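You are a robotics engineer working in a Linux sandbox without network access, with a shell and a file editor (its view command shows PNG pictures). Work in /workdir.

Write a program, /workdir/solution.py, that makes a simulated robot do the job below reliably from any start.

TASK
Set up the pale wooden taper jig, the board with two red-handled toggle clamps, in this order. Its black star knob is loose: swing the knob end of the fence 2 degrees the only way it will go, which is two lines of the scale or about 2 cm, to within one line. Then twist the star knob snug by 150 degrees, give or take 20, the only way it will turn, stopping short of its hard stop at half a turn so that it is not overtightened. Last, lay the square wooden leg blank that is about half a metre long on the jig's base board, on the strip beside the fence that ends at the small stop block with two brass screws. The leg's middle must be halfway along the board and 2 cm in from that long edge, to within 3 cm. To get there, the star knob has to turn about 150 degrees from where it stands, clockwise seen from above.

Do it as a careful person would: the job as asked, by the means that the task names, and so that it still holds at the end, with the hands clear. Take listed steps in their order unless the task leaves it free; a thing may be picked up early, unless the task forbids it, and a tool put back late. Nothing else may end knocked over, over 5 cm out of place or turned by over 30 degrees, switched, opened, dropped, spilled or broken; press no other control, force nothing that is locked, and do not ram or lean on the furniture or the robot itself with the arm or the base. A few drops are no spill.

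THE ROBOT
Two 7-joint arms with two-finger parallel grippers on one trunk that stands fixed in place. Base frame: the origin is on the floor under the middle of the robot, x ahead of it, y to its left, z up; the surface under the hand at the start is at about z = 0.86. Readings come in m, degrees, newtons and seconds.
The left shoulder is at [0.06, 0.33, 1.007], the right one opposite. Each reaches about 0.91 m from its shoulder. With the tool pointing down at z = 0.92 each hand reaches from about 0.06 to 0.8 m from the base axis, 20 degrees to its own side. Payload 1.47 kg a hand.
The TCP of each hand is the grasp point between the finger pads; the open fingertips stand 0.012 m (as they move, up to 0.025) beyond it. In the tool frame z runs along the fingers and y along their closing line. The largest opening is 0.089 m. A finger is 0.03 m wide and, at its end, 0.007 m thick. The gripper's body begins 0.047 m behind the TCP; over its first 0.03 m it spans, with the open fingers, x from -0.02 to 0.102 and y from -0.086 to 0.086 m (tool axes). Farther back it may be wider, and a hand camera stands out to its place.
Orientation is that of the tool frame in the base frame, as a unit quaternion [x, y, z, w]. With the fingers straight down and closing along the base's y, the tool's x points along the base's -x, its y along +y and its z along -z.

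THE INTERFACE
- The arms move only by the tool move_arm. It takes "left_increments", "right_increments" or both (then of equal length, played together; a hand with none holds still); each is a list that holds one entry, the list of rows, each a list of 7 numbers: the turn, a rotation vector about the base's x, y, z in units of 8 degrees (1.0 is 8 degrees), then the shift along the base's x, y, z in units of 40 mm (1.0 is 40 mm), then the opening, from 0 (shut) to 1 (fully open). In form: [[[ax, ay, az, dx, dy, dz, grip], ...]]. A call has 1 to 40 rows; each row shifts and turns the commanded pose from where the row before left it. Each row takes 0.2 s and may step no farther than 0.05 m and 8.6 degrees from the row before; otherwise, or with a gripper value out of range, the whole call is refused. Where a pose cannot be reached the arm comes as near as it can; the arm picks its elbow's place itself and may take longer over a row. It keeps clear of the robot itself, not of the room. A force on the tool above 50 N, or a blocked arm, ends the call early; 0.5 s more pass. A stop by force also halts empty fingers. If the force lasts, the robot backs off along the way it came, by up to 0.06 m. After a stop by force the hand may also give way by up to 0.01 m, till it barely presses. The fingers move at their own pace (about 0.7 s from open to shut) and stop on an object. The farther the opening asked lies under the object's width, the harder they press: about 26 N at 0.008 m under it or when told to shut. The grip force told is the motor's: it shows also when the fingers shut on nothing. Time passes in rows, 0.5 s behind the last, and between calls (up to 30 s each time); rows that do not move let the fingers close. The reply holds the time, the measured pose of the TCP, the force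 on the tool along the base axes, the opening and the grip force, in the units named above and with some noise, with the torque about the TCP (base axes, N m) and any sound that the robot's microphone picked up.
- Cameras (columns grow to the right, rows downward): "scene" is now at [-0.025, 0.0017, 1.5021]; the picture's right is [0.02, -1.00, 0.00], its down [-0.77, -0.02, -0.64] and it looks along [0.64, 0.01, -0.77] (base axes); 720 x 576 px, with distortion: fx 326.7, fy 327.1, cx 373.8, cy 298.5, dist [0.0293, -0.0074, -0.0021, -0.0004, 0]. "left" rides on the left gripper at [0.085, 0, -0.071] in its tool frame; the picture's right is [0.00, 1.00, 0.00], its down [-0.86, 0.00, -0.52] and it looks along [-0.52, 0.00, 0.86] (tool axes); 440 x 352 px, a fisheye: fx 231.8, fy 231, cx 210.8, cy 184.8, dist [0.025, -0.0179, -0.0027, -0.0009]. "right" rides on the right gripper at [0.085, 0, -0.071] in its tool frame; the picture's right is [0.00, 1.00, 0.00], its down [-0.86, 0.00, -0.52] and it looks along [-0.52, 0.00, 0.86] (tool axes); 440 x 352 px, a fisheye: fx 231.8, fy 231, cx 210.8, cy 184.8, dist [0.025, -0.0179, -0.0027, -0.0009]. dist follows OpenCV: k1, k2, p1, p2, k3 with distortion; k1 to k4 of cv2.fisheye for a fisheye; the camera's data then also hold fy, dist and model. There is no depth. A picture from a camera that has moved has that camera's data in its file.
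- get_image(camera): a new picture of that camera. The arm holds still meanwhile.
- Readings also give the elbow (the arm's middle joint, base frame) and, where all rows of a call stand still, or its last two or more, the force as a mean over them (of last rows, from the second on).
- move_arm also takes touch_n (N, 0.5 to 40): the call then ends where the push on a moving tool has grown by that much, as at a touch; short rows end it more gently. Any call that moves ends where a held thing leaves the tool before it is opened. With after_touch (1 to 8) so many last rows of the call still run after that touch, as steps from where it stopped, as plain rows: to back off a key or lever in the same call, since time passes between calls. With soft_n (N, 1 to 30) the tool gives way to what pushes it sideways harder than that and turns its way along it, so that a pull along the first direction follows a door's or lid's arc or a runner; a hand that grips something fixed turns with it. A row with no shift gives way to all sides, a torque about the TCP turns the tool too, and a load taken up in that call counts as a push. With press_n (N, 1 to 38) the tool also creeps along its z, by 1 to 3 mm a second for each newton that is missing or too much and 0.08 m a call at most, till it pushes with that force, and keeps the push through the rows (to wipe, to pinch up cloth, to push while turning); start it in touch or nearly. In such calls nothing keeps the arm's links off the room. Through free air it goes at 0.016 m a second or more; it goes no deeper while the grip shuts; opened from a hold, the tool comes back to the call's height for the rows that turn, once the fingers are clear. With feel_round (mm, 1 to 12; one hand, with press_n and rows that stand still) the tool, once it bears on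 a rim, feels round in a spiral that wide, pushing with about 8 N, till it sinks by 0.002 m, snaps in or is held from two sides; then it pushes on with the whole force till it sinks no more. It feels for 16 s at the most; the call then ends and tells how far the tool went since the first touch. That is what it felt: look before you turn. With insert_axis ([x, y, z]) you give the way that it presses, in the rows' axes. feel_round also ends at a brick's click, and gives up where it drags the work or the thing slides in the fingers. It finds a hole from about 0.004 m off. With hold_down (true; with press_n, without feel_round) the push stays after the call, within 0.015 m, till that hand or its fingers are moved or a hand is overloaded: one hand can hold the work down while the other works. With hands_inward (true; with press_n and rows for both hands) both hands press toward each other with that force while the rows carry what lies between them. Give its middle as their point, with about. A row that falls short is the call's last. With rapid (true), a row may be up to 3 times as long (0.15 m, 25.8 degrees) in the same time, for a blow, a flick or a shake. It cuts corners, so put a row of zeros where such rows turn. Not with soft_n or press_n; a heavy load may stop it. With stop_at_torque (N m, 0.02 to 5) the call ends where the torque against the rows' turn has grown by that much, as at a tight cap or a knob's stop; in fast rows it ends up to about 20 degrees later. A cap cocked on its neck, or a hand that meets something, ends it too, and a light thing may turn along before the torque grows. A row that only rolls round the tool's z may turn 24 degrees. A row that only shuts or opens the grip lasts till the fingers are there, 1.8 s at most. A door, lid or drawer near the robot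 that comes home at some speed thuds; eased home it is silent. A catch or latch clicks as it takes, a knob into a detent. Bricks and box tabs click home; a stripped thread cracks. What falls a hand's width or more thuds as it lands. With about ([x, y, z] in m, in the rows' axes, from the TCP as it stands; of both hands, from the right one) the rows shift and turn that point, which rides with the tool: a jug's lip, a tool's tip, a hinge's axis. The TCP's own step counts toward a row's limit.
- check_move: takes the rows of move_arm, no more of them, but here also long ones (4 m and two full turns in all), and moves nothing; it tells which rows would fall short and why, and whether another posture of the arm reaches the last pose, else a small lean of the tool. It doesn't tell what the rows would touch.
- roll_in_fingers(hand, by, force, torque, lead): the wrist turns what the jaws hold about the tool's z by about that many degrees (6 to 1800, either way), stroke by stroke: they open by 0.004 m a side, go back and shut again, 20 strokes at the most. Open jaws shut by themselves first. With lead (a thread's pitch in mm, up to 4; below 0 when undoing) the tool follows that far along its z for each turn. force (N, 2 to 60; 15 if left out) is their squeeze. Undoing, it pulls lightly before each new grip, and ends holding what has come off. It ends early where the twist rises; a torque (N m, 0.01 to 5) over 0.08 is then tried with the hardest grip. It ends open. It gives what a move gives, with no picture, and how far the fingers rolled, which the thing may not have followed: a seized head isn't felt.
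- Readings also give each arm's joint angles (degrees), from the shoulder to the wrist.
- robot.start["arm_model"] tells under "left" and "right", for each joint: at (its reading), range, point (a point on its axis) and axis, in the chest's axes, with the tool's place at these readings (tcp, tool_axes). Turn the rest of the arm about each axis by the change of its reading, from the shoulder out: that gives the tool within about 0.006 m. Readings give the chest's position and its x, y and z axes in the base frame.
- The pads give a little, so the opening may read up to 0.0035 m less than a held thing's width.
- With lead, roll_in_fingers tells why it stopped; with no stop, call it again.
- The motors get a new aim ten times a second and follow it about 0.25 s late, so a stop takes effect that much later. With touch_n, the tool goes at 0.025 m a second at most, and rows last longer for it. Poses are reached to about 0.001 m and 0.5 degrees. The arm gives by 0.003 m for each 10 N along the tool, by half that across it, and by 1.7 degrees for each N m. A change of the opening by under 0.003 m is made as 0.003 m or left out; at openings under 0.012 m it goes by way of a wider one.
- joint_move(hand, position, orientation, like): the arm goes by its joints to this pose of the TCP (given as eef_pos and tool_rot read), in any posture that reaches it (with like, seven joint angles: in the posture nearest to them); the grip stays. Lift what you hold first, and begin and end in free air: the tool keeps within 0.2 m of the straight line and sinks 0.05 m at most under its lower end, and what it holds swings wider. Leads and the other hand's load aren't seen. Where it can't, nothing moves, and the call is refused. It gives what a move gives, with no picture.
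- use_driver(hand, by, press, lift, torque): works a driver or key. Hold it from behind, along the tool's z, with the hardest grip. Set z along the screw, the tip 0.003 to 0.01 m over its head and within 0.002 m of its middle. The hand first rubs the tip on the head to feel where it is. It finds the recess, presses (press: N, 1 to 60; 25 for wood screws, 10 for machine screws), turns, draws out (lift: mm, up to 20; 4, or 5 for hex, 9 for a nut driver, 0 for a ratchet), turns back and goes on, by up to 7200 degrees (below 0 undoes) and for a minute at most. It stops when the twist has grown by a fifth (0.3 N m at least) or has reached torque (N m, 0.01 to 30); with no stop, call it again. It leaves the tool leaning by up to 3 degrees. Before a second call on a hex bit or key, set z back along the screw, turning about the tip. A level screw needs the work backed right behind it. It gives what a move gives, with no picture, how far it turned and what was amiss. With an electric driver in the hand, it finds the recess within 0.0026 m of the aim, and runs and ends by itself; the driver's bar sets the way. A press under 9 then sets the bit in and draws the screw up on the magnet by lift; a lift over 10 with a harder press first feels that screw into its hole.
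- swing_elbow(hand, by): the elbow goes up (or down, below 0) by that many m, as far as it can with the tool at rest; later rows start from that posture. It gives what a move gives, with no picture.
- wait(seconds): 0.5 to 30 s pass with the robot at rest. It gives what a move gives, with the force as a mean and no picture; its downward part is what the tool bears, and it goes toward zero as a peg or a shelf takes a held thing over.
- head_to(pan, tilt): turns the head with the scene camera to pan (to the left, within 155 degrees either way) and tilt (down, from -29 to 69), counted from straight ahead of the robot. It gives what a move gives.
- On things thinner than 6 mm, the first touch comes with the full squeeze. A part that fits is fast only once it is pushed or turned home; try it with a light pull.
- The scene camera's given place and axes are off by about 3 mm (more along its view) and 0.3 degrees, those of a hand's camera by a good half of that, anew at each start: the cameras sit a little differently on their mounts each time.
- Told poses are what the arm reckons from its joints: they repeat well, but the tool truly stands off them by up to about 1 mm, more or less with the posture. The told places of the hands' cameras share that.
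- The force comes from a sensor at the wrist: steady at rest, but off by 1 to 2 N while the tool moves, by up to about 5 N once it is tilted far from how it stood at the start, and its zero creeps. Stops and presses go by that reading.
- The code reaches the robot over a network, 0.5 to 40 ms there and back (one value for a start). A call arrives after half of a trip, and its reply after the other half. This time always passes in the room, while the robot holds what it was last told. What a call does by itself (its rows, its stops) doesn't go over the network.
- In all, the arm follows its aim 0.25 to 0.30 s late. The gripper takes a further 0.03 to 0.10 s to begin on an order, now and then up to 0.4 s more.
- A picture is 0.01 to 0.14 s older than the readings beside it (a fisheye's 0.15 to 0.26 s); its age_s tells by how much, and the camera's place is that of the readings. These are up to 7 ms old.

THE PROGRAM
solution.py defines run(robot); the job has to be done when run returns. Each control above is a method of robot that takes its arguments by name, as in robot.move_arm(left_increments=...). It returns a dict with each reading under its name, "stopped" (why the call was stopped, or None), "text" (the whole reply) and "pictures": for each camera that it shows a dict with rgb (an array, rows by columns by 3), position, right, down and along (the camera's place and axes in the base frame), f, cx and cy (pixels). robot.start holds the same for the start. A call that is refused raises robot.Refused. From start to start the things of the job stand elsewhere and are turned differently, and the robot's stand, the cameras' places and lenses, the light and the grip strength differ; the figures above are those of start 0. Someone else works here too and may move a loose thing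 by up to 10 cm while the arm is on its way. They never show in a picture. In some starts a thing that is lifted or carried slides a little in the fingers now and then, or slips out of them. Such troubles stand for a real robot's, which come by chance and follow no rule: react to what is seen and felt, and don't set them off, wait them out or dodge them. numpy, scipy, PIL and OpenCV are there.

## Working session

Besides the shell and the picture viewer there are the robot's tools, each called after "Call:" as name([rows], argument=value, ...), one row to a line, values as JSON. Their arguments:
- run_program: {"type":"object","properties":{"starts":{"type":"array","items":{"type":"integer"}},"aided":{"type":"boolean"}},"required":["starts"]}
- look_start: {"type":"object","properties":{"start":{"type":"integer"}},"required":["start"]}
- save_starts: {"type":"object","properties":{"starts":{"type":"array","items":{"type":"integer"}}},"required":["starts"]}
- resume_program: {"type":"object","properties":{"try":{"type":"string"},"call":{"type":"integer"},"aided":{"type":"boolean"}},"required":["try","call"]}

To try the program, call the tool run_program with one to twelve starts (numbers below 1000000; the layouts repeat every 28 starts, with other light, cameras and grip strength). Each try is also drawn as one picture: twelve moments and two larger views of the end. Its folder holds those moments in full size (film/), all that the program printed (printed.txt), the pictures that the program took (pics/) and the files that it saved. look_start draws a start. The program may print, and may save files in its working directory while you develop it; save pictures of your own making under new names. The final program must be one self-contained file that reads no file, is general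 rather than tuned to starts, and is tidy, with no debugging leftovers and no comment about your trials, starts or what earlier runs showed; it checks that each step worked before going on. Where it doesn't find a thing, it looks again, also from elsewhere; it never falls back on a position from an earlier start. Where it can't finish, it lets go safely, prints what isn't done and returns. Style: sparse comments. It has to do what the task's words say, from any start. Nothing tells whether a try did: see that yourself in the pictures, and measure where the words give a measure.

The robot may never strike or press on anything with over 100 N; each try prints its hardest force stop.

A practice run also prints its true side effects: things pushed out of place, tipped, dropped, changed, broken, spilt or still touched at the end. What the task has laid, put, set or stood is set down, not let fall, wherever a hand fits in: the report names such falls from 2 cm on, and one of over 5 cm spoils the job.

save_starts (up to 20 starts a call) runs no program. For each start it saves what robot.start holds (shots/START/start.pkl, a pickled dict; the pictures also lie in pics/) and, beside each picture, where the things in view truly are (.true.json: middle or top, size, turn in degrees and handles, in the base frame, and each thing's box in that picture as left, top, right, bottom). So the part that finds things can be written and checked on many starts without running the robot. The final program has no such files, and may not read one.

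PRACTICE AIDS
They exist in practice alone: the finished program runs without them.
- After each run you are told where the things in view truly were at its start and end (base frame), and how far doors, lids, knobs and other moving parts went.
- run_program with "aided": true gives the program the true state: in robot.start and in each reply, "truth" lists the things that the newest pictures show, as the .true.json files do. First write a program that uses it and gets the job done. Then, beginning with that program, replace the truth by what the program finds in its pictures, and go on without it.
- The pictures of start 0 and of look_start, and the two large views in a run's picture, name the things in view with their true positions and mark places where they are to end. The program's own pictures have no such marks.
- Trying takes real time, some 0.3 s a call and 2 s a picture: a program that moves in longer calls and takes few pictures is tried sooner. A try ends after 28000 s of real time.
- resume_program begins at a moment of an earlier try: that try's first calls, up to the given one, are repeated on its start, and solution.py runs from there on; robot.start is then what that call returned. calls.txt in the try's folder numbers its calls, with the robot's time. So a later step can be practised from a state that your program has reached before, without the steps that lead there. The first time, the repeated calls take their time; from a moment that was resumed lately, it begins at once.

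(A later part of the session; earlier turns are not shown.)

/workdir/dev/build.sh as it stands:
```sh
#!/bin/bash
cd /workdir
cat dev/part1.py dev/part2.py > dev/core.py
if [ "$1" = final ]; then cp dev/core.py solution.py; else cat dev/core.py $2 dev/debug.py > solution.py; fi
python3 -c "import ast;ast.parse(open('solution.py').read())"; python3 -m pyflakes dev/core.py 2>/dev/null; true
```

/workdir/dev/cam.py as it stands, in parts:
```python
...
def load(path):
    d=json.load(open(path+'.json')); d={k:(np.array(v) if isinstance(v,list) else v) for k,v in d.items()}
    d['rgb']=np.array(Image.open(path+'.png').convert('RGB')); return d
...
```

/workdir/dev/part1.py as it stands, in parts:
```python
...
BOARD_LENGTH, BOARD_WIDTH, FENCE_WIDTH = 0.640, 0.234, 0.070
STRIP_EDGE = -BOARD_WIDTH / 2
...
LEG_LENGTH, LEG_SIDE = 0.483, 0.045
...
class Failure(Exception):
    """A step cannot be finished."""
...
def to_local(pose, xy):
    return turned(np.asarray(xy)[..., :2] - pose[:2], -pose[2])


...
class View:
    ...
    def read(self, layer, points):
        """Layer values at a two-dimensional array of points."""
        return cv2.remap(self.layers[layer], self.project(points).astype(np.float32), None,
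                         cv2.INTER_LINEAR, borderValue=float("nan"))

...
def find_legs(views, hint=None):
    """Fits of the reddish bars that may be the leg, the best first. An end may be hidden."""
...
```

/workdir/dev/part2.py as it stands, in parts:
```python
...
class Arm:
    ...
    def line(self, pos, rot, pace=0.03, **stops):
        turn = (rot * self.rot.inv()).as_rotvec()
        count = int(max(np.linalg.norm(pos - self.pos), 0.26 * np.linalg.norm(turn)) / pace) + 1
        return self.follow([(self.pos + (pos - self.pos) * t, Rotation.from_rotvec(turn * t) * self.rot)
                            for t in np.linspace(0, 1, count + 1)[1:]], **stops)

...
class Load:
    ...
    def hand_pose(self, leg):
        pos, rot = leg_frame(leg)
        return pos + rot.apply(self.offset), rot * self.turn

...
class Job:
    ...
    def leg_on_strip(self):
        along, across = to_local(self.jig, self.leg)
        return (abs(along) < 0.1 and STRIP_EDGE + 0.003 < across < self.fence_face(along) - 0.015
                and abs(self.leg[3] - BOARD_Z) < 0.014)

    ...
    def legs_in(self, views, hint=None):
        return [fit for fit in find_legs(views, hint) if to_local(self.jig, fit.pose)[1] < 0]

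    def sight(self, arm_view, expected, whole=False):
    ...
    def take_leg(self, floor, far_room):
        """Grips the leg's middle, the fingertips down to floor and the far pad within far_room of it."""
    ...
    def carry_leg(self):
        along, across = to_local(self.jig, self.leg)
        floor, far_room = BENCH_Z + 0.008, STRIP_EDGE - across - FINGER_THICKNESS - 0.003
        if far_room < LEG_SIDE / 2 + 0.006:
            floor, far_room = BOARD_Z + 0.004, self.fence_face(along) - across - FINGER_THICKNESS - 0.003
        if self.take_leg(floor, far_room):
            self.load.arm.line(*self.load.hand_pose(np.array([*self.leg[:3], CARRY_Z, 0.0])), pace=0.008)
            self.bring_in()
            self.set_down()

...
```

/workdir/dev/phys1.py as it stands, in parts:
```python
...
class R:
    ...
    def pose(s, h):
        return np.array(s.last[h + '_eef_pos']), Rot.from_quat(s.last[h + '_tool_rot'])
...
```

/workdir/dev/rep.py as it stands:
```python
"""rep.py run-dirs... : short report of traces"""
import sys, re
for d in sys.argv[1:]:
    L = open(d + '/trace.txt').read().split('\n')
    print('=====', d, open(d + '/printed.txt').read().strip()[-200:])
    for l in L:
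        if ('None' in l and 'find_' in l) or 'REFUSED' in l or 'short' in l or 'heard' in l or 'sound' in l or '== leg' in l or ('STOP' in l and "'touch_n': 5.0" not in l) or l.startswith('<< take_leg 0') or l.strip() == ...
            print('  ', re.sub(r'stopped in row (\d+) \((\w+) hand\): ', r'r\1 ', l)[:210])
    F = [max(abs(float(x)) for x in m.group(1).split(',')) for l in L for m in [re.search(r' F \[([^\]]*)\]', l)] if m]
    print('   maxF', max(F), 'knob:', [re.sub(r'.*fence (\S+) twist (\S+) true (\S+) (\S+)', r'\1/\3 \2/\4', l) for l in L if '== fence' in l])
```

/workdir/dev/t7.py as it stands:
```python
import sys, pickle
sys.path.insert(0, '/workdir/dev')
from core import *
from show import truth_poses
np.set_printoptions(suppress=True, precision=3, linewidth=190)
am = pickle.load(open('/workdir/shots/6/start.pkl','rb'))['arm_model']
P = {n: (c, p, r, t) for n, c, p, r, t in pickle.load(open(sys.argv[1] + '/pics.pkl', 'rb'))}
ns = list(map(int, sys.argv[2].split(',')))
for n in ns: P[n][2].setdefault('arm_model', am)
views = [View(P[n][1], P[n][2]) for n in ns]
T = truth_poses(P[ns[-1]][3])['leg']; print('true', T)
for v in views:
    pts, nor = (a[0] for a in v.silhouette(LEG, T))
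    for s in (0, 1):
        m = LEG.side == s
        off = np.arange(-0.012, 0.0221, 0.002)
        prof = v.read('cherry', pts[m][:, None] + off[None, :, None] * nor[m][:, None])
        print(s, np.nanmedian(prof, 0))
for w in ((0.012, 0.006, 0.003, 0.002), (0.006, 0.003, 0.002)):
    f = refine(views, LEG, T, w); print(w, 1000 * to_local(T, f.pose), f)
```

```bash
cd /workdir && python3 - <<'E'
p2 = open('dev/part2.py').read()
p2 = p2.replace('''        return [fit for fit in find_legs(views, hint) if to_local(self.jig, fit.pose)[1] < 0]
''', '''        """Likely legs on the strip's side of the jig, those close to it first."""
        fits = [fit for fit in find_legs(views, hint) if to_local(self.jig, fit.pose)[1] < 0]
        return sorted(fits, key=lambda fit: np.linalg.norm(fit.pose[:2] - self.jig[:2]) > BOARD_LENGTH)
''')
p2 = p2.replace('''        return (abs(along) < 0.1 and STRIP_EDGE''', '''        return (abs(along) < LEG_LENGTH / 2 and STRIP_EDGE''')
p2 = p2.replace('''        if self.take_leg(floor, far_room):
            self.load.arm.line(*self.load.hand_pose(np.array(''', '''        if far_room < LEG_SIDE / 2:
            raise Failure("there is no room for a finger beside the leg blank")
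        if self.take_leg(floor, far_room):
            self.load.arm.line(*self.load.hand_pose(np.array(''')
open('dev/part2.py', 'w').write(p2)
E
dev/build.sh; python3 -c "
for s in (60,119,294,324,354,383,412,441,470,499,530): print(s, s%28)"
```

```text
60 4
119 7
294 14
324 16
354 18
383 19
412 20
441 21
470 22
499 23
530 26
```

Call:
run_program(starts=[60,119,294,324,354,383,412,441,470,499,530], aided=true)

```text
start 60: the program ran to its end; ended at 162 s after 106 calls; force stops 0; side effects: none; picture: runs/013_start60/film.png
truly, at the start (base frame, m): jig fence middle [0.678, 0.044, 0.897], turned to 0.0 degrees (shut 0.0, open 5.0); star knob middle [0.677, -0.201, 0.934], turned to 0.0 degrees (shut 180.0, open 0.0); footboard leg middle [0.52, 0.126, 0.882], turned -90.0 degrees; taper jig middle [0.701, 0.047, 0.884], turned -90.0 degrees; right toggle arm middle [0.655, -0.073, 0.965], turned to 87.2 degrees (shut -1.0, open 92.0); left toggle arm middle [0.657, 0.177, 0.965], turned to 87.2 degrees (shut -1.0, open 92.0); right toggle clamp middle [0.728, -0.073, 0.953], turned to 62.0 degrees (shut -3.0, open 62.0); left toggle clamp middle [0.73, 0.177, 0.953], turned to 62.0 degrees (shut -3.0, open 62.0); inner rail clamp crank middle [0.673, -0.402, 0.937], turned to -900.0 degrees (shut 1800.0, open -2925.0)
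truly, at the end (base frame, m): jig fence middle [0.671, 0.044, 0.897], turned to 1.7 degrees (shut 0.0, open 5.0); star knob middle [0.663, -0.2, 0.934], turned to 150.0 degrees (shut 180.0, open 0.0); footboard leg middle [0.61, 0.057, 0.9], turned -91.0 degrees; taper jig middle [0.701, 0.047, 0.884], turned -90.0 degrees
truly, parts that move: jig fence turns from 0 (shut) to 5 (open) degrees: 0 at the start, 0 to 2 on the way, 1.7 at the end; star knob turns from 180 (shut) to 0 (open) degrees: 0 at the start, 0 to 150 on the way, 150 at the end; right toggle arm turns from -1 (shut) to 92 (open) degrees: 87.2 at the start, 87.2 to 87.2 on the way, 87.2 at the end; left toggle arm turns from -1 (shut) to 92 (open) degrees: 87.2 at the start, 87.2 to 87.2 on the way, 87.2 at the end; right toggle clamp turns from -3 (shut) to 62 (open) degrees: 62 at the start, 62 to 62 on the way, 62 at the end; left toggle clamp turns from -3 (shut) to 62 (open) degrees: 62 at the start, 62 to 62 on the way, 62 at the end; inner rail clamp crank turns from 1800 (shut) to -2925 (open) degrees: -900 at the start, -900 to -900 on the way, -900 at the end; inner rail clamp jaw slides from 16 (shut) to -26 (open) mm: -8 at the start, -8 to -8 on the way, -8 at the end
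Done: fence swung 1.8 degrees, knob twisted 150 degrees, leg 0 mm off halfway and 22 mm in from the edge.

start 119: the program ran to its end; ended at 165 s after 106 calls; force stops 0; side effects: none; picture: runs/013_start119/film.png
truly, at the start (base frame, m): jig fence middle [0.775, 0.141, 0.897], turned to 0.0 degrees (shut 0.0, open 5.0); star knob middle [0.784, -0.103, 0.934], turned to 0.0 degrees (shut 180.0, open 0.0); footboard leg middle [0.604, 0.293, 0.882], turned -90.0 degrees; taper jig middle [0.798, 0.145, 0.884], turned -88.0 degrees; right toggle arm middle [0.757, 0.024, 0.965], turned to 87.2 degrees (shut -1.0, open 92.0)
truly, at the end (base frame, m): jig fence middle [0.766, 0.141, 0.897], turned to 2.1 degrees (shut 0.0, open 5.0); star knob middle [0.766, -0.103, 0.934], turned to 149.7 degrees (shut 180.0, open 0.0); footboard leg middle [0.703, 0.134, 0.9], turned -90.0 degrees; taper jig middle [0.798, 0.145, 0.884], turned -88.0 degrees
truly, parts that move: jig fence turns from 0 (shut) to 5 (open) degrees: 0 at the start, 0 to 2.1 on the way, 2.1 at the end; star knob turns from 180 (shut) to 0 (open) degrees: 0 at the start, 0 to 149.7 on the way, 149.7 at the end; right toggle arm turns from -1 (shut) to 92 (open) degrees: 87.2 at the start, 87.2 to 87.2 on the way, 87.2 at the end; inner rail clamp crank turns from 1800 (shut) to -2925 (open) degrees: -900 at the start, -900 to -900 on the way, -900 at the end; right toggle clamp turns from -3 (shut) to 62 (open) degrees: 62 at the start, 62 to 62 on the way, 62 at the end; inner rail clamp jaw slides from 16 (shut) to -26 (open) mm: -8 at the start, -8 to -8 on the way, -8 at the end; chuck turns from 0 (shut) to 360 (open) degrees: -0 at the start, -0 to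 -0 on the way, -0 at the end; left toggle arm turns from -1 (shut) to 92 (open) degrees: 87.2 at the start, 87.2 to 87.2 on the way, 87.2 at the end
Done: fence swung 2.0 degrees, knob twisted 150 degrees, leg -1 mm off halfway and 21 mm in from the edge.

start 294: the program ran to its end; ended at 168 s after 105 calls; force stops 0; side effects: none; picture: runs/013_start294/film.png
truly, at the start (base frame, m): jig fence middle [0.741, 0.099, 0.897], turned to 0.0 degrees (shut 0.0, open 5.0); star knob middle [0.739, -0.146, 0.934], turned to 0.0 degrees (shut 180.0, open 0.0); footboard leg middle [0.587, 0.255, 0.882], turned -90.0 degrees; taper jig middle [0.764, 0.102, 0.884], turned -90.0 degrees
truly, at the end (base frame, m): jig fence middle [0.734, 0.098, 0.897], turned to 1.8 degrees (shut 0.0, open 5.0); star knob middle [0.725, -0.146, 0.934], turned to 150.1 degrees (shut 180.0, open 0.0); footboard leg middle [0.666, 0.101, 0.9], turned -92.0 degrees; taper jig middle [0.765, 0.101, 0.884], turned -90.0 degrees
truly, parts that move: jig fence turns from 0 (shut) to 5 (open) degrees: 0 at the start, 0 to 1.9 on the way, 1.8 at the end; star knob turns from 180 (shut) to 0 (open) degrees: 0 at the start, 0 to 150.1 on the way, 150.1 at the end; inner rail clamp crank turns from 1800 (shut) to -2925 (open) degrees: -900 at the start, -900 to -900 on the way, -900 at the end; right toggle arm turns from -1 (shut) to 92 (open) degrees: 87.2 at the start, 87.2 to 87.2 on the way, 87.2 at the end; right toggle clamp turns from -3 (shut) to 62 (open) degrees: 62 at the start, 62 to 62 on the way, 62 at the end; inner rail clamp jaw slides from 16 (shut) to -26 (open) mm: -8 at the start, -8 to -8 on the way, -8 at the end; left toggle arm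 turns from -1 (shut) to 92 (open) degrees: 87.2 at the start, 87.2 to 87.2 on the way, 87.2 at the end; left toggle clamp turns from -3 (shut) to 62 (open) degrees: 62 at the start, 62 to 62 on the way, 62 at the end
Done: fence swung 1.7 degrees, knob twisted 150 degrees, leg -3 mm off halfway and 20 mm in from the edge.

start 324: the program ran to its end; ended at 166 s after 106 calls; force stops 0; side effects: none; picture: runs/013_start324/film.png
truly, at the start (base frame, m): jig fence middle [0.667, 0.09, 0.897], turned to 0.0 degrees (shut 0.0, open 5.0); star knob middle [0.679, -0.154, 0.934], turned to 0.0 degrees (shut 180.0, open 0.0); footboard leg middle [0.445, 0.183, 0.882], turned -90.0 degrees; taper jig middle [0.69, 0.094, 0.884], turned -87.0 degrees; left toggle arm middle [0.639, 0.222, 0.965], turned to 87.2 degrees (shut -1.0, open 92.0); right toggle arm middle [0.651, -0.028, 0.965], turned to 87.2 degrees (shut -1.0, open 92.0); left toggle clamp middle [0.711, 0.226, 0.953], turned to 62.0 degrees (shut -3.0, open 62.0); inner rail clamp crank middle [0.673, -0.352, 0.937], turned to -900.0 degrees (shut 1800.0, open -2925.0); right toggle clamp middle [0.724, -0.024, 0.953], turned to 62.0 degrees (shut -3.0, open 62.0)
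truly, at the end (base frame, m): jig fence middle [0.66, 0.089, 0.897], turned to 1.8 degrees (shut 0.0, open 5.0); star knob middle [0.665, -0.155, 0.934], turned to 150.7 degrees (shut 180.0, open 0.0); footboard leg middle [0.592, 0.087, 0.9], turned -89.0 degrees; taper jig middle [0.691, 0.094, 0.884], turned -87.0 degrees
truly, parts that move: jig fence turns from 0 (shut) to 5 (open) degrees: 0 at the start, 0 to 2 on the way, 1.8 at the end; star knob turns from 180 (shut) to 0 (open) degrees: 0 at the start, 0 to 150.7 on the way, 150.7 at the end; left toggle arm turns from -1 (shut) to 92 (open) degrees: 87.2 at the start, 87.2 to 87.2 on the way, 87.2 at the end; right toggle arm turns from -1 (shut) to 92 (open) degrees: 87.2 at the start, 87.2 to 87.2 on the way, 87.2 at the end; left toggle clamp turns from -3 (shut) to 62 (open) degrees: 62 at the start, 62 to 62 on the way, 62 at the end; inner rail clamp crank turns from 1800 (shut) to -2925 (open) degrees: -900 at the start, -900 to -900 on the way, -900 at the end; right toggle clamp turns from -3 (shut) to 62 (open) degrees: 62 at the start, 62 to 62 on the way, 62 at the end; inner rail clamp jaw slides from 16 (shut) to -26 (open) mm: -8 at the start, -8 to -8 on the way, -8 at the end
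Done: fence swung 1.8 degrees, knob twisted 151 degrees, leg 3 mm off halfway and 19 mm in from the edge.

start 354: the program ran to its end; ended at 164 s after 106 calls; force stops 0; side effects: none; picture: runs/013_start354/film.png
truly, at the start (base frame, m): jig fence middle [0.681, 0.095, 0.897], turned to 0.0 degrees (shut 0.0, open 5.0); star knob middle [0.723, -0.146, 0.934], turned to 0.0 degrees (shut 180.0, open 0.0); footboard leg middle [0.446, 0.254, 0.882], turned -90.0 degrees; taper jig middle [0.703, 0.102, 0.884], turned -80.0 degrees; right toggle arm middle [0.679, -0.024, 0.965], turned to 87.2 degrees (shut -1.0, open 92.0); cotton rag middle [0.472, -0.422, 0.861], its own corners [[0.328, -0.295, 0.861], [0.343, -0.554, 0.862], [0.606, -0.543, 0.861], [0.591, -0.284, 0.862]], 100% lying open; inner rail clamp crank middle [0.673, -0.302, 0.937], turned to -900.0 degrees (shut 1800.0, open -2925.0)
truly, at the end (base frame, m): jig fence middle [0.671, 0.094, 0.897], turned to 2.2 degrees (shut 0.0, open 5.0); star knob middle [0.703, -0.148, 0.934], turned to 149.8 degrees (shut 180.0, open 0.0); footboard leg middle [0.61, 0.086, 0.9], turned -82.0 degrees; taper jig middle [0.703, 0.102, 0.884], turned -80.0 degrees
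truly, parts that move: jig fence turns from 0 (shut) to 5 (open) degrees: 0 at the start, 0 to 2.2 on the way, 2.2 at the end; star knob turns from 180 (shut) to 0 (open) degrees: 0 at the start, 0 to 149.8 on the way, 149.8 at the end; right toggle arm turns from -1 (shut) to 92 (open) degrees: 87.2 at the start, 87.2 to 87.2 on the way, 87.2 at the end; inner rail clamp crank turns from 1800 (shut) to -2925 (open) degrees: -900 at the start, -900 to -900 on the way, -900 at the end; inner rail clamp jaw slides from 16 (shut) to -26 (open) mm: -8 at the start, -8 to -8 on the way, -8 at the end; right toggle clamp turns from -3 (shut) to 62 (open) degrees: 62 at the start, 62 to 62 on the way, 62 at the end; outer rail clamp crank turns from 1800 (shut) to -2925 (open) degrees: -900 at the start, -900 to -900 on the way, -900 at the end; chuck turns from 0 (shut) to 360 (open) degrees: -0 at the start, -0 to -0 on the way, -0 at the end
Done: fence swung 2.2 degrees, knob twisted 150 degrees, leg -1 mm off halfway and 23 mm in from the edge.

start 383: the program ran to its end; ended at 168 s after 105 calls; force stops 0; side effects: none; picture: runs/013_start383/film.png
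truly, at the start (base frame, m): jig fence middle [0.66, -0.023, 0.897], turned to 0.0 degrees (shut 0.0, open 5.0); star knob middle [0.66, -0.268, 0.934], turned to -0.0 degrees (shut 180.0, open 0.0); footboard leg middle [0.412, 0.173, 0.882], turned -90.0 degrees; taper jig middle [0.683, -0.02, 0.884], turned -90.0 degrees; left toggle arm middle [0.638, 0.11, 0.965], turned to 87.2 degrees (shut -1.0, open 92.0); right toggle arm middle [0.638, -0.14, 0.965], turned to 87.2 degrees (shut -1.0, open 92.0); left toggle clamp middle [0.711, 0.11, 0.953], turned to 62.0 degrees (shut -3.0, open 62.0)
truly, at the end (base frame, m): jig fence middle [0.651, -0.023, 0.897], turned to 2.2 degrees (shut 0.0, open 5.0); star knob middle [0.642, -0.267, 0.934], turned to 150.4 degrees (shut 180.0, open 0.0); footboard leg middle [0.584, -0.022, 0.9], turned -92.0 degrees; taper jig middle [0.683, -0.02, 0.884], turned -90.0 degrees
truly, parts that move: jig fence turns from 0 (shut) to 5 (open) degrees: 0 at the start, 0 to 2.2 on the way, 2.2 at the end; star knob turns from 180 (shut) to 0 (open) degrees: -0 at the start, -0 to 150.4 on the way, 150.4 at the end; left toggle arm turns from -1 (shut) to 92 (open) degrees: 87.2 at the start, 87.2 to 87.2 on the way, 87.2 at the end; right toggle arm turns from -1 (shut) to 92 (open) degrees: 87.2 at the start, 87.2 to 87.2 on the way, 87.2 at the end; left toggle clamp turns from -3 (shut) to 62 (open) degrees: 62 at the start, 62 to 62 on the way, 62 at the end; inner rail clamp crank turns from 1800 (shut) to -2925 (open) degrees: -900 at the start, -900 to -900 on the way, -900 at the end; right toggle clamp turns from -3 (shut) to 62 (open) degrees: 62 at the start, 62 to 62 on the way, 62 at the end; inner rail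 clamp jaw slides from 16 (shut) to -26 (open) mm: -8 at the start, -8 to -8 on the way, -8 at the end
Done: fence swung 2.1 degrees, knob twisted 150 degrees, leg -1 mm off halfway and 21 mm in from the edge.

start 412: the program ran to its end; ended at 175 s after 110 calls; force stops 0; side effects: none; picture: runs/013_start412/film.png
truly, at the start (base frame, m): jig fence middle [0.76, 0.027, 0.897], turned to 0.0 degrees (shut 0.0, open 5.0); star knob middle [0.76, -0.218, 0.934], turned to -0.0 degrees (shut 180.0, open 0.0); footboard leg middle [0.427, 0.112, 0.882], turned -90.0 degrees; taper jig middle [0.783, 0.03, 0.884], turned -90.0 degrees; left toggle arm middle [0.738, 0.16, 0.965], turned to 87.2 degrees (shut -1.0, open 92.0)
truly, at the end (base frame, m): jig fence middle [0.751, 0.027, 0.897], turned to 1.8 degrees (shut 0.0, open 5.0); star knob middle [0.743, -0.217, 0.934], turned to 149.7 degrees (shut 180.0, open 0.0); footboard leg middle [0.685, 0.03, 0.9], turned -92.0 degrees; taper jig middle [0.782, 0.03, 0.884], turned -90.0 degrees
truly, parts that move: jig fence turns from 0 (shut) to 5 (open) degrees: 0 at the start, 0 to 2.3 on the way, 1.8 at the end; star knob turns from 180 (shut) to 0 (open) degrees: -0 at the start, -0 to 149.8 on the way, 149.7 at the end; left toggle arm turns from -1 (shut) to 92 (open) degrees: 87.2 at the start, 87.2 to 87.2 on the way, 87.2 at the end; inner rail clamp crank turns from 1800 (shut) to -2925 (open) degrees: -900 at the start, -900 to -900 on the way, -900 at the end; right toggle arm turns from -1 (shut) to 92 (open) degrees: 87.2 at the start, 87.2 to 87.2 on the way, 87.2 at the end; right toggle clamp turns from -3 (shut) to 62 (open) degrees: 62 at the start,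 62 to 62 on the way, 62 at the end; inner rail clamp jaw slides from 16 (shut) to -26 (open) mm: -8 at the start, -8 to -8 on the way, -8 at the end; chuck turns from 0 (shut) to 360 (open) degrees: -0 at the start, -0 to -0 on the way, -0 at the end
Done: fence swung 1.8 degrees, knob twisted 150 degrees, leg -0 mm off halfway and 20 mm in from the edge.

start 441: the program ran to its end; ended at 168 s after 110 calls; force stops 0; side effects: none; picture: runs/013_start441/film.png
truly, at the start (base frame, m): jig fence middle [0.761, 0.05, 0.897], turned to 0.0 degrees (shut 0.0, open 5.0); star knob middle [0.736, -0.193, 0.934], turned to 0.0 degrees (shut 180.0, open 0.0); footboard leg middle [0.434, 0.14, 0.882], turned -90.0 degrees; taper jig middle [0.784, 0.051, 0.884], turned -96.0 degrees; left toggle arm middle [0.752, 0.185, 0.965], turned to 87.2 degrees (shut -1.0, open 92.0)
truly, at the end (base frame, m): jig fence middle [0.752, 0.051, 0.897], turned to 2.1 degrees (shut 0.0, open 5.0); star knob middle [0.719, -0.191, 0.934], turned to 150.1 degrees (shut 180.0, open 0.0); footboard leg middle [0.686, 0.054, 0.9], turned -98.0 degrees; taper jig middle [0.784, 0.051, 0.884], turned -96.0 degrees
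truly, parts that move: jig fence turns from 0 (shut) to 5 (open) degrees: 0 at the start, 0 to 2.2 on the way, 2.1 at the end; star knob turns from 180 (shut) to 0 (open) degrees: 0 at the start, 0 to 150.2 on the way, 150.1 at the end; left toggle arm turns from -1 (shut) to 92 (open) degrees: 87.2 at the start, 87.2 to 87.2 on the way, 87.2 at the end; inner rail clamp crank turns from 1800 (shut) to -2925 (open) degrees: -900 at the start, -900 to -900 on the way, -900 at the end; right toggle arm turns from -1 (shut) to 92 (open) degrees: 87.2 at the start, 87.2 to 87.2 on the way, 87.2 at the end; right toggle clamp turns from -3 (shut) to 62 (open) degrees: 62 at the start, 62 to 62 on the way, 62 at the end; inner rail clamp jaw slides from 16 (shut) to -26 (open) mm: -8 at the start, -8 to -8 on the way, -8 at the end; outer rail clamp crank turns from 1800 (shut) to -2925 (open) degrees: -900 at the start, -900 to -900 on the way, -900 at the end
Done: fence swung 2.0 degrees, knob twisted 150 degrees, leg -6 mm off halfway and 20 mm in from the edge.

start 470: the program ran to its end; ended at 193 s after 122 calls; force stops 0; side effects: none; picture: runs/013_start470/film.png
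truly, at the start (base frame, m): jig fence middle [0.719, 0.037, 0.897], turned to 0.0 degrees (shut 0.0, open 5.0); star knob middle [0.702, -0.207, 0.934], turned to 0.0 degrees (shut 180.0, open 0.0); footboard leg middle [0.5, 0.166, 0.882], turned -90.0 degrees; taper jig middle [0.742, 0.038, 0.884], turned -94.0 degrees; left toggle arm middle [0.706, 0.171, 0.965], turned to 87.2 degrees (shut -1.0, open 92.0); cotton rag middle [0.472, -0.472, 0.861], its own corners [[0.328, -0.345, 0.861], [0.343, -0.604, 0.862], [0.606, -0.593, 0.861], [0.591, -0.334, 0.862]], 100% lying open; inner rail clamp crank middle [0.673, -0.352, 0.937], turned to -900.0 degrees (shut 1800.0, open -2925.0); right toggle arm middle [0.689, -0.078, 0.965], turned to 87.2 degrees (shut -1.0, open 92.0)
truly, at the end (base frame, m): jig fence middle [0.709, 0.038, 0.897], turned to 2.1 degrees (shut 0.0, open 5.0); star knob middle [0.684, -0.205, 0.934], turned to 150.0 degrees (shut 180.0, open 0.0); footboard leg middle [0.644, 0.042, 0.9], turned -96.0 degrees; taper jig middle [0.742, 0.038, 0.884], turned -94.0 degrees
truly, parts that move: jig fence turns from 0 (shut) to 5 (open) degrees: 0 at the start, 0 to 2.5 on the way, 2.1 at the end; star knob turns from 180 (shut) to 0 (open) degrees: 0 at the start, 0 to 150 on the way, 150 at the end; left toggle arm turns from -1 (shut) to 92 (open) degrees: 87.2 at the start, 87.2 to 87.2 on the way, 87.2 at the end; inner rail clamp crank turns from 1800 (shut) to -2925 (open) degrees: -900 at the start, -900 to -900 on the way, -900 at the end; right toggle arm turns from -1 (shut) to 92 (open) degrees: 87.2 at the start, 87.2 to 87.2 on the way, 87.2 at the end; right toggle clamp turns from -3 (shut) to 62 (open) degrees: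 62 at the start, 62 to 62 on the way, 62 at the end; inner rail clamp jaw slides from 16 (shut) to -26 (open) mm: -8 at the start, -8 to -8 on the way, -8 at the end; outer rail clamp crank turns from 1800 (shut) to -2925 (open) degrees: -900 at the start, -900 to -900 on the way, -900 at the end
Done: fence swung 2.1 degrees, knob twisted 150 degrees, leg 1 mm off halfway and 19 mm in from the edge.

start 499: the program ran to its end; ended at 166 s after 106 calls; force stops 0; side effects: none; picture: runs/013_start499/film.png
truly, at the start (base frame, m): jig fence middle [0.723, 0.095, 0.897], turned to 0.0 degrees (shut 0.0, open 5.0); star knob middle [0.738, -0.149, 0.934], turned to 0.0 degrees (shut 180.0, open 0.0); footboard leg middle [0.498, 0.186, 0.882], turned -90.0 degrees; taper jig middle [0.746, 0.099, 0.884], turned -87.0 degrees
truly, at the end (base frame, m): jig fence middle [0.716, 0.094, 0.897], turned to 1.7 degrees (shut 0.0, open 5.0); star knob middle [0.724, -0.15, 0.934], turned to 150.3 degrees (shut 180.0, open 0.0); footboard leg middle [0.651, 0.097, 0.9], turned -88.0 degrees; taper jig middle [0.746, 0.099, 0.884], turned -87.0 degrees
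truly, parts that move: jig fence turns from 0 (shut) to 5 (open) degrees: 0 at the start, 0 to 2 on the way, 1.7 at the end; star knob turns from 180 (shut) to 0 (open) degrees: 0 at the start, 0 to 150.3 on the way, 150.3 at the end; inner rail clamp crank turns from 1800 (shut) to -2925 (open) degrees: -900 at the start, -900 to -900 on the way, -900 at the end; right toggle arm turns from -1 (shut) to 92 (open) degrees: 87.2 at the start, 87.2 to 87.2 on the way, 87.2 at the end; inner rail clamp jaw slides from 16 (shut) to -26 (open) mm: -8 at the start, -8 to -8 on the way, -8 at the end; right toggle clamp turns from -3 (shut) to 62 (open) degrees: 62 at the start, 62 to 62 on the way, 62 at the end; trigger slides from 0 (shut) to 8 (open) mm: -0 at the start, -0 to -0 on the way, -0 at the end; chuck turns from 0 (shut) to 360 (open) degrees: -0 at the start, -0 to -0 on the way, -0 at the end
Done: fence swung 1.8 degrees, knob twisted 150 degrees, leg 0 mm off halfway and 20 mm in from the edge.

start 530: the program ran to its end; ended at 163 s after 106 calls; force stops 0; side effects: none; picture: runs/013_start530/film.png
truly, at the start (base frame, m): jig fence middle [0.76, 0.077, 0.897], turned to 0.0 degrees (shut 0.0, open 5.0); star knob middle [0.76, -0.168, 0.934], turned to -0.0 degrees (shut 180.0, open 0.0); footboard leg middle [0.451, 0.152, 0.882], turned -90.0 degrees; taper jig middle [0.783, 0.08, 0.884], turned -90.0 degrees; left toggle arm middle [0.738, 0.21, 0.965], turned to 87.2 degrees (shut -1.0, open 92.0)
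truly, at the end (base frame, m): jig fence middle [0.752, 0.077, 0.897], turned to 1.8 degrees (shut 0.0, open 5.0); star knob middle [0.745, -0.168, 0.934], turned to 150.2 degrees (shut 180.0, open 0.0); footboard leg middle [0.689, 0.071, 0.9], turned -92.0 degrees; taper jig middle [0.783, 0.08, 0.884], turned -90.0 degrees
truly, parts that move: jig fence turns from 0 (shut) to 5 (open) degrees: 0 at the start, 0 to 2 on the way, 1.8 at the end; star knob turns from 180 (shut) to 0 (open) degrees: -0 at the start, -0 to 150.2 on the way, 150.2 at the end; left toggle arm turns from -1 (shut) to 92 (open) degrees: 87.2 at the start, 87.2 to 87.2 on the way, 87.2 at the end; inner rail clamp crank turns from 1800 (shut) to -2925 (open) degrees: -900 at the start, -900 to -900 on the way, -900 at the end; right toggle arm turns from -1 (shut) to 92 (open) degrees: 87.2 at the start, 87.2 to 87.2 on the way, 87.2 at the end; right toggle clamp turns from -3 (shut) to 62 (open) degrees: 62 at the start, 62 to 62 on the way, 62 at the end; inner rail clamp jaw slides from 16 (shut) to -26 (open) mm: -8 at the start, -8 to -8 on the way, -8 at the end; chuck turns from 0 (shut) to 360 (open) degrees: -0 at the start, -0 to -0 on the way, -0 at the end
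Done: fence swung 1.8 degrees, knob twisted 150 degrees, leg 0 mm off halfway and 23 mm in from the edge.
```

```bash
cd /workdir && python3 dev/rep.py runs/013*
```

```text
===== runs/013_start119 Done: fence swung 2.0 degrees, knob twisted 150 degrees, leg -1 mm off halfway and 21 mm in from the edge.
      == leg local [-153.0, -70.7] z 0.8582 yaw -1.9 grip ['left', 0, 15]
      == leg local [-5.4, 11.2] z 0.8781 yaw -2.6 grip ['left', 0, 15]
      == leg local [-0.9, 21.3] z 0.8783 yaw -2.0 grip ['left', 0, 15]
   maxF 5.2 knob: ['0.03/0.0 0.0/0.0', '2.01/2.0 0.5/0.0', '1.99/2.0 0.3/0.0', '2.03/2.0 50.0/50.0', '2.05/2.1 99.6/99.3', '2.04/2.1 149.9/149.7']
===== runs/013_start294 Done: fence swung 1.7 degrees, knob twisted 150 degrees, leg -3 mm off halfway and 20 mm in from the edge.
      == leg local [-154.2, -61.2] z 0.8614 yaw 0.1 grip ['left', 0, 15]
      == leg local [-0.6, 15.4] z 0.8883 yaw -0.8 grip ['left', 0, 15]
      == leg local [-2.6, 20.1] z 0.8888 yaw -1.5 grip ['left', 0, 15]
   maxF 6.7 knob: ['-0.34/0.0 0.0/0.0', '1.47/1.9 0.3/0.2', '1.51/1.9 0.2/0.2', '1.45/1.9 49.9/50.0', '1.40/1.8 98.7/99.0', '1.32/1.8 150.1/150.1']
===== runs/013_start324 Done: fence swung 1.8 degrees, knob twisted 151 degrees, leg 3 mm off halfway and 19 mm in from the edge.
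      == leg local [-101.1, -123.7] z 0.858 yaw -3.1 grip ['left', 0, 15]
      == leg local [-0.3, 11.7] z 0.8771 yaw -2.0 grip ['left', 0, 15]
      == leg local [2.6, 19.2] z 0.8781 yaw -1.7 grip ['left', 0, 15]
   maxF 5.6 knob: ['-0.05/0.0 0.0/0.0', '1.89/2.0 0.3/0.4', '2.00/2.0 0.3/0.4', '1.69/1.7 50.4/50.6', '1.75/1.8 99.3/99.6', '1.76/1.8 150.9/150.7']
===== runs/013_start354 Done: fence swung 2.2 degrees, knob twisted 150 degrees, leg -1 mm off halfway and 23 mm in from the edge.
      == leg local [-190.6, -111.9] z 0.8627 yaw -9.7 grip ['left', 0, 15]
      == leg local [1.4, 12.2] z 0.8835 yaw -1.9 grip ['left', 0, 15]
      == leg local [-0.7, 23.1] z 0.8831 yaw -2.1 grip ['left', 0, 15]
   maxF 5.5 knob: ['0.02/0.0 0.0/0.0', '1.98/2.0 0.3/0.1', '1.97/2.0 0.0/0.1', '1.94/1.9 50.3/50.4', '2.23/2.2 99.6/99.7', '2.24/2.2 149.6/149.8']
===== runs/013_start383 Done: fence swung 2.1 degrees, knob twisted 150 degrees, leg -1 mm off halfway and 21 mm in from the edge.
      == leg local [-192.5, -154.4] z 0.8585 yaw 0.1 grip ['right', 180, 15]
      == leg local [-1.0, 12.9] z 0.8775 yaw -1.9 grip ['right', 180, 15]
      == leg local [-0.6, 20.6] z 0.8772 yaw -2.1 grip ['right', 180, 15]
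   maxF 5.7 knob: ['-0.14/0.0 0.0/-0.0', '1.81/2.0 0.7/0.6', '1.84/2.0 0.5/0.6', '1.74/1.9 50.3/50.5', '2.02/2.2 100.0/100.3', '1.99/2.2 150.3/150.4']
===== runs/013_start412 Done: fence swung 1.8 degrees, knob twisted 150 degrees, leg -0 mm off halfway and 20 mm in from the edge.
      == leg local [-82.2, -239.7] z 0.8584 yaw -0.0 grip ['left', 0, 15]
      == leg local [-0.9, 13.1] z 0.879 yaw -1.9 grip ['left', 0, 15]
      == leg local [-0.5, 20.1] z 0.8783 yaw -2.2 grip ['left', 0, 15]
   maxF 5.7 knob: ['-0.02/0.0 0.0/-0.0', '2.11/2.2 0.1/0.1', '2.11/2.2 -0.0/0.1', '2.25/2.3 49.8/50.0', '1.75/1.8 100.2/100.3', '1.79/1.8 149.6/149.7']
===== runs/013_start441 Done: fence swung 2.0 degrees, knob twisted 150 degrees, leg -6 mm off halfway and 20 mm in from the edge.
      == leg local [-54.3, -241.4] z 0.859 yaw 5.6 grip ['left', 0, 15]
      == leg local [-5.6, 13.2] z 0.8778 yaw -2.3 grip ['left', 0, 15]
      == leg local [-5.8, 20.1] z 0.8892 yaw -2.4 grip ['left', 0, 15]
   maxF 5.5 knob: ['0.04/0.0 0.0/0.0', '1.95/2.0 0.1/0.0', '1.93/2.0 0.3/0.0', '2.11/2.1 49.9/49.9', '2.09/2.1 99.7/99.7', '2.08/2.1 150.4/150.1']
===== runs/013_start470 Done: fence swung 2.1 degrees, knob twisted 150 degrees, leg 1 mm off halfway and 19 mm in from the edge.
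      == leg local [-110.6, -132.9] z 0.8582 yaw 4.0 grip ['right', 180, 15]
   81 move_arm r t 128.3 [0.5376, 0.1019, 0.9324] F [-0.9, 0.5, 1.2] w 0.0 [18, 30, 26, 88, -3, 54, -45]  STOP r6 the held thing left the tool; the commanded pose is now the measured one 
      == load False [1.7, 1.1, 36.7] 0.0309
   << line_up 0.0
      == leg local [-78.5, -97.6] z 0.8575 yaw 4.2 grip ['right', 180, 15]
      == leg local [-2.0, 10.2] z 0.8765 yaw -1.8 grip ['right', 180, 15]
      == leg local [0.7, 18.7] z 0.877 yaw -1.6 grip ['right', 180, 15]
   maxF 5.4 knob: ['-0.14/0.0 0.0/0.0', '1.94/2.1 0.2/0.1', '1.96/2.1 0.2/0.1', '2.06/2.2 49.5/49.6', '1.91/2.1 98.9/99.0', '1.98/2.1 150.1/150.0']
===== runs/013_start499 Done: fence swung 1.8 degrees, knob twisted 150 degrees, leg 0 mm off halfway and 20 mm in from the edge.
      == leg local [-101.1, -127.0] z 0.8615 yaw -3.5 grip ['left', 0, 15]
      == leg local [2.8, 13.1] z 0.8809 yaw -1.7 grip ['left', 0, 15]
      == leg local [0.2, 19.7] z 0.8806 yaw -1.6 grip ['left', 0, 15]
   maxF 5.7 knob: ['-0.21/0.0 0.0/0.0', '1.96/2.0 0.0/0.0', '1.98/2.0 -0.0/0.0', '1.64/1.7 50.7/50.8', '1.65/1.7 99.6/100.0', '1.59/1.7 150.3/150.3']
===== runs/013_start530 Done: fence swung 1.8 degrees, knob twisted 150 degrees, leg 0 mm off halfway and 23 mm in from the edge.
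      == leg local [-70.6, -216.1] z 0.8583 yaw 0.1 grip ['left', 0, 15]
      == leg local [-6.2, 13.0] z 0.8768 yaw -1.7 grip ['left', 0, 15]
      == leg local [0.2, 23.2] z 0.878 yaw -1.8 grip ['left', 0, 15]
   maxF 6.2 knob: ['-0.11/0.0 0.0/-0.0', '1.87/2.0 0.0/0.2', '1.91/2.0 -0.0/0.2', '1.81/1.9 49.9/50.3', '1.68/1.8 99.3/99.3', '1.69/1.8 150.3/150.2']
===== runs/013_start60 Done: fence swung 1.8 degrees, knob twisted 150 degrees, leg 0 mm off halfway and 22 mm in from the edge.
      == leg local [-80.0, -67.2] z 0.8651 yaw 0.1 grip ['right', 180, 15]
      == leg local [8.5, 10.9] z 0.8835 yaw -1.8 grip ['right', 180, 15]
      == leg local [0.1, 22.5] z 0.8829 yaw -1.6 grip ['right', 180, 15]
   maxF 6.1 knob: ['0.00/0.0 0.0/0.0', '2.20/2.0 0.5/0.3', '2.19/2.0 0.2/0.3', '2.05/1.8 50.3/50.3', '1.80/1.7 99.2/99.4', '1.79/1.7 150.0/150.0']
```

```bash
cd /workdir && grep -n 'find_legs' runs/013_start294/trace.txt runs/013_start441/trace.txt runs/013_start60/trace.txt -B2 | grep -v 'pic scene' | cut -c1-200 | grep -v '^--' | sed 's/runs.013_//; s/.trace.txt//'
```

```text
start294-109-65 head_to r t 104.4 [0.2927, -0.7726, 1.2098] F [0.5, -0.1, 0.1] w 0.089 [-57, -8, -4, 92, -1, 76, 1]   
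start294:111:    find_legs [0.5808, 0.2573, 88.8253, 0.865, -0.0271] ERR [-6.2, 2.3] yaw -1.2 z 5.5 n 4 sup 1.00 [1 1 1 1]
start294-114-69 pic left
start294:116:    find_legs [0.5887, 0.2559, -90.037, 0.8614, 0.0089] ERR [1.7, 0.9] yaw -0.0 z 1.9 n 1 sup 1.00 [1 1 1 1]
start294-123-73 pic left
start294:125:    find_legs [0.5873, 0.2569, -89.9111, 0.8613, 0.0059] ERR [0.3, 1.9] yaw 0.1 z 1.8 n 1 sup 1.00 [1 1 1 1]
start294-134-78 pic left
start294:136:    find_legs [0.5881, 0.2575, -90.2305, 0.89, -0.0039] ERR [0.1, 2.5] yaw -0.2 z -0.5 n 1 sup 1.00 [1 1 1 1]
start294-141-81 pic left
start294:143:    find_legs [0.5908, 0.1041, -91.2341, 0.8919, -0.0009] ERR [0.8, 2.1] yaw -0.2 z 0.4 n 1 sup 1.00 [1 1 1 1]
start294-158-89 pic left
start294:160:    find_legs [0.6633, 0.1048, -90.9563, 0.8883, -0.0069] ERR [2.3, 3.8] yaw 0.0 z 10.8 n 1 sup 0.96 [1 1 1 1]
start294-167-93 pic left
start294:169:    find_legs [0.6615, 0.1035, -91.0302, 0.8804, -0.0083] ERR [0.5, 2.5] yaw -0.0 z 2.9 n 1 sup 1.00 [1 1 1 1]
start294-181-102 pic left
start294:183:    find_legs [0.668, 0.1068, -91.7109, 0.8888, -0.0053] ERR [2.0, 5.8] yaw 0.3 z 11.3 n 1 sup 0.95 [1 1 1 1]
start441-109-65 head_to r t 101.1 [0.2574, -0.7897, 1.2101] F [0.2, 0.3, 0.1] w 0.0888 [-64, -8, -2, 92, 0, 76, 0]   
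start441:111:    find_legs [0.4337, 0.1343, 90.3239, 0.8582, 0.0057] ERR [-0.3, -5.7] yaw 0.3 z -1.3 n 2 sup 1.00 [1 1 1 1]
start441-114-69 pic left
start441:116:    find_legs [0.435, 0.1392, -90.0591, 0.859, 0.0014] ERR [1.0, -0.8] yaw -0.1 z -0.5 n 1 sup 1.00 [1 1 1 1]
start441-123-73 pic left
start441:125:    find_legs [0.4339, 0.1367, -90.0431, 0.8594, 0.0011] ERR [-0.1, -3.3] yaw -0.0 z -0.1 n 1 sup 1.00 [1 1 1 1]
start441-134-78 pic left
start441:136:    find_legs [0.4289, 0.1374, -90.0678, 0.9047, -0.0034] ERR [-4.1, -2.6] yaw -0.1 z 12.2 n 1 sup 0.99 [1 1 0 1]
start441-142-82 pic left
start441:144:    find_legs [0.6133, 0.0593, -97.2416, 0.8779, 0.0091] ERR [-1.7, -4.7] yaw -0.2 z -1.6 n 1 sup 1.00 [1 1 0 1]
start441-150-86 pic left
start441:152:    find_legs [0.6093, 0.0609, -97.6832, 0.8926, 0.0003] ERR [-1.7, -5.1] yaw 0.3 z -0.9 n 1 sup 1.00 [1 1 0 1]
start441-167-94 pic left
start441:169:    find_legs [0.6805, 0.0603, -97.8563, 0.8778, 0.0004] ERR [0.5, -0.7] yaw 0.1 z 0.3 n 1 sup 1.00 [1 1 1 1]
start441-176-98 pic left
start441:178:    find_legs [0.6793, 0.0576, -97.7397, 0.8788, -0.0007] ERR [-0.7, -3.4] yaw 0.3 z 1.3 n 1 sup 1.00 [1 1 0 1]
start441-190-107 pic left
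start441:192:    find_legs [0.6874, 0.0598, 81.9697, 0.8892, 0.0093] ERR [1.4, 5.8] yaw -0.0 z 11.7 n 4 sup 0.98 [1 1 1 1]
start60-110-66 head_to r t 101.4 [0.2697, -0.7842, 1.2099] F [-0.6, 0.0, -0.2] w 0.0888 [-63, -8, -2, 92, 0, 76, 0]   
start60:112:    find_legs [0.5195, 0.1367, 89.5024, 0.8663, -0.0261] ERR [-0.5, 10.7] yaw -0.5 z 6.8 n 5 sup 0.99 [1 1 1 1]
start60-115-70 pic right
start60:117:    find_legs [0.5225, 0.1288, -90.0317, 0.8651, 0.0143] ERR [2.5, 2.8] yaw -0.0 z 5.6 n 1 sup 1.00 [1 1 1 1]
start60-124-74 pic right
start60:126:    find_legs [0.5225, 0.1342, -90.0058, 0.865, 0.0079] ERR [2.5, 8.2] yaw -0.0 z 5.5 n 1 sup 0.98 [1 1 1 1]
start60-135-79 pic right
start60:137:    find_legs [0.5252, 0.1329, -90.1833, 0.8899, -0.0083] ERR [2.2, 6.9] yaw -0.2 z 3.4 n 1 sup 1.00 [1 1 1 1]
start60-142-82 pic right
start60:144:    find_legs [0.5322, 0.0608, -91.919, 0.8923, 0.0074] ERR [2.2, 9.8] yaw 0.1 z 3.8 n 1 sup 1.00 [1 1 1 1]
start60-159-90 pic right
start60:161:    find_legs [0.6002, 0.0506, -91.7448, 0.8835, -0.0027] ERR [2.2, 0.6] yaw 0.3 z 6.0 n 1 sup 1.00 [1 1 1 1]
start60-168-94 pic right
start60:170:    find_legs [0.6006, 0.0574, -91.758, 0.8833, -0.0035] ERR [2.6, 7.4] yaw 0.2 z 5.8 n 1 sup 0.99 [1 1 1 1]
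start60-182-103 pic right
start60:184:    find_legs [0.6118, 0.059, -91.5442, 0.8829, -0.0016] ERR [1.8, 2.0] yaw -0.5 z 5.4 n 1 sup 1.00 [1 1 1 1]
```

```bash
cd /workdir && python3 dev/t7.py runs/013_start294 89,90; python3 dev/t7.py runs/013_start441 107,108;  python3 dev/t7.py runs/013_start441 78,79; python3 dev/show.py runs/013_start294 89,90
```

```text
true [  0.661   0.101 -91.      0.878   0.   ]
0 [0.279 0.28  0.271 0.256 0.212 0.144 0.099 0.088 0.083 0.085 0.086 0.087 0.083 0.078 0.079 0.078 0.076 0.077]
1 [0.285 0.284 0.282 0.279 0.279 0.28  0.275 0.262 0.228 0.172 0.135 0.127 0.127 0.125 0.116 0.095 0.072 0.029]
0 [0.268 0.267 0.263 0.258 0.248 0.237 0.225 0.208 0.189 0.168 0.145 0.123 0.105 0.092 0.082 0.076 0.073 0.07 ]
1 [0.247 0.237 0.222 0.203 0.184 0.157 0.13  0.106 0.088 0.075 0.068 0.062 0.062 0.063 0.064 0.064 0.063 0.063]
(0.012, 0.006, 0.003, 0.002) [2.457 2.51 ] Fit(pose=array([  0.663,   0.098, -90.975,   0.881,  -0.009]), support=np.float64(0.9957805907172996), sides=array([1, 1, 1, 1]), least=np.float64(0.991869918699187))
(0.006, 0.003, 0.002) [2.451 2.509] Fit(pose=array([  0.663,   0.099, -90.975,   0.881,  -0.009]), support=np.float64(0.9957805907172996), sides=array([1, 1, 1, 1]), least=np.float64(0.991869918699187))
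true [  0.686   0.054 -98.      0.878   0.   ]
0 [0.195 0.199 0.198 0.198 0.185 0.149 0.09  0.03  0.014 0.012 0.012 0.008 0.005 0.005 0.01  0.004 0.006 0.003]
1 [ 0.203  0.204  0.202  0.202  0.202  0.187  0.169  0.141  0.097  0.059  0.008 -0.016 -0.023 -0.028 -0.027 -0.025 -0.028 -0.028]
0 [0.227 0.22  0.21  0.196 0.183 0.165 0.147 0.129 0.114 0.102 0.09  0.083 0.073 0.067 0.061 0.053 0.048 0.045]
1 [ 0.22   0.212  0.198  0.182  0.156  0.12   0.09   0.057  0.021 -0.002 -0.018 -0.03  -0.036 -0.031 -0.028 -0.029 -0.03  -0.037]
(0.012, 0.006, 0.003, 0.002) [0.349 0.689] Fit(pose=array([  0.687,   0.054, -97.981,   0.878,  -0.005]), support=np.float64(0.9014084507042254), sides=array([1, 1, 1, 1]), least=np.float64(0.825))
(0.006, 0.003, 0.002) [0.357 0.698] Fit(pose=array([  0.687,   0.054, -97.981,   0.878,  -0.005]), support=np.float64(0.9061032863849765), sides=array([1, 1, 1, 1]), least=np.float64(0.8333333333333334))
true [  0.433   0.14  -90.      0.893   0.   ]
0 [ 0.196  0.195  0.201  0.204  0.217  0.201  0.193  0.15   0.168  0.169  0.154 -0.003 -0.004 -0.005 -0.015 -0.019 -0.02  -0.011]
1 [ 0.2    0.198  0.202  0.208  0.213  0.209 -0.    -0.02  -0.02  -0.008 -0.013 -0.006 -0.016 -0.007 -0.007 -0.005 -0.014 -0.002]
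0 [ 0.234  0.235  0.234  0.227  0.2    0.165  0.122  0.078  0.04   0.011 -0.002 -0.009 -0.012 -0.013 -0.012 -0.01  -0.012 -0.013]
1 [0.226 0.222 0.212 0.197 0.174 0.145 0.114 0.082 0.056 0.038 0.029 0.029 0.028 0.028 0.025 0.025 0.024 0.023]
(0.012, 0.006, 0.003, 0.002) [ 2.336 -4.101] Fit(pose=array([  0.429,   0.138, -90.053,   0.905,  -0.004]), support=np.float64(0.9880952380952381), sides=array([1, 1, 0, 1]), least=np.float64(0.9863013698630136))
(0.006, 0.003, 0.002) [ 3.777 -0.86 ] Fit(pose=array([  0.432,   0.136, -90.04 ,   0.893,  -0.001]), support=np.float64(0.9680851063829787), sides=array([1, 1, 1, 1]), least=np.float64(0.8235294117647058))
```

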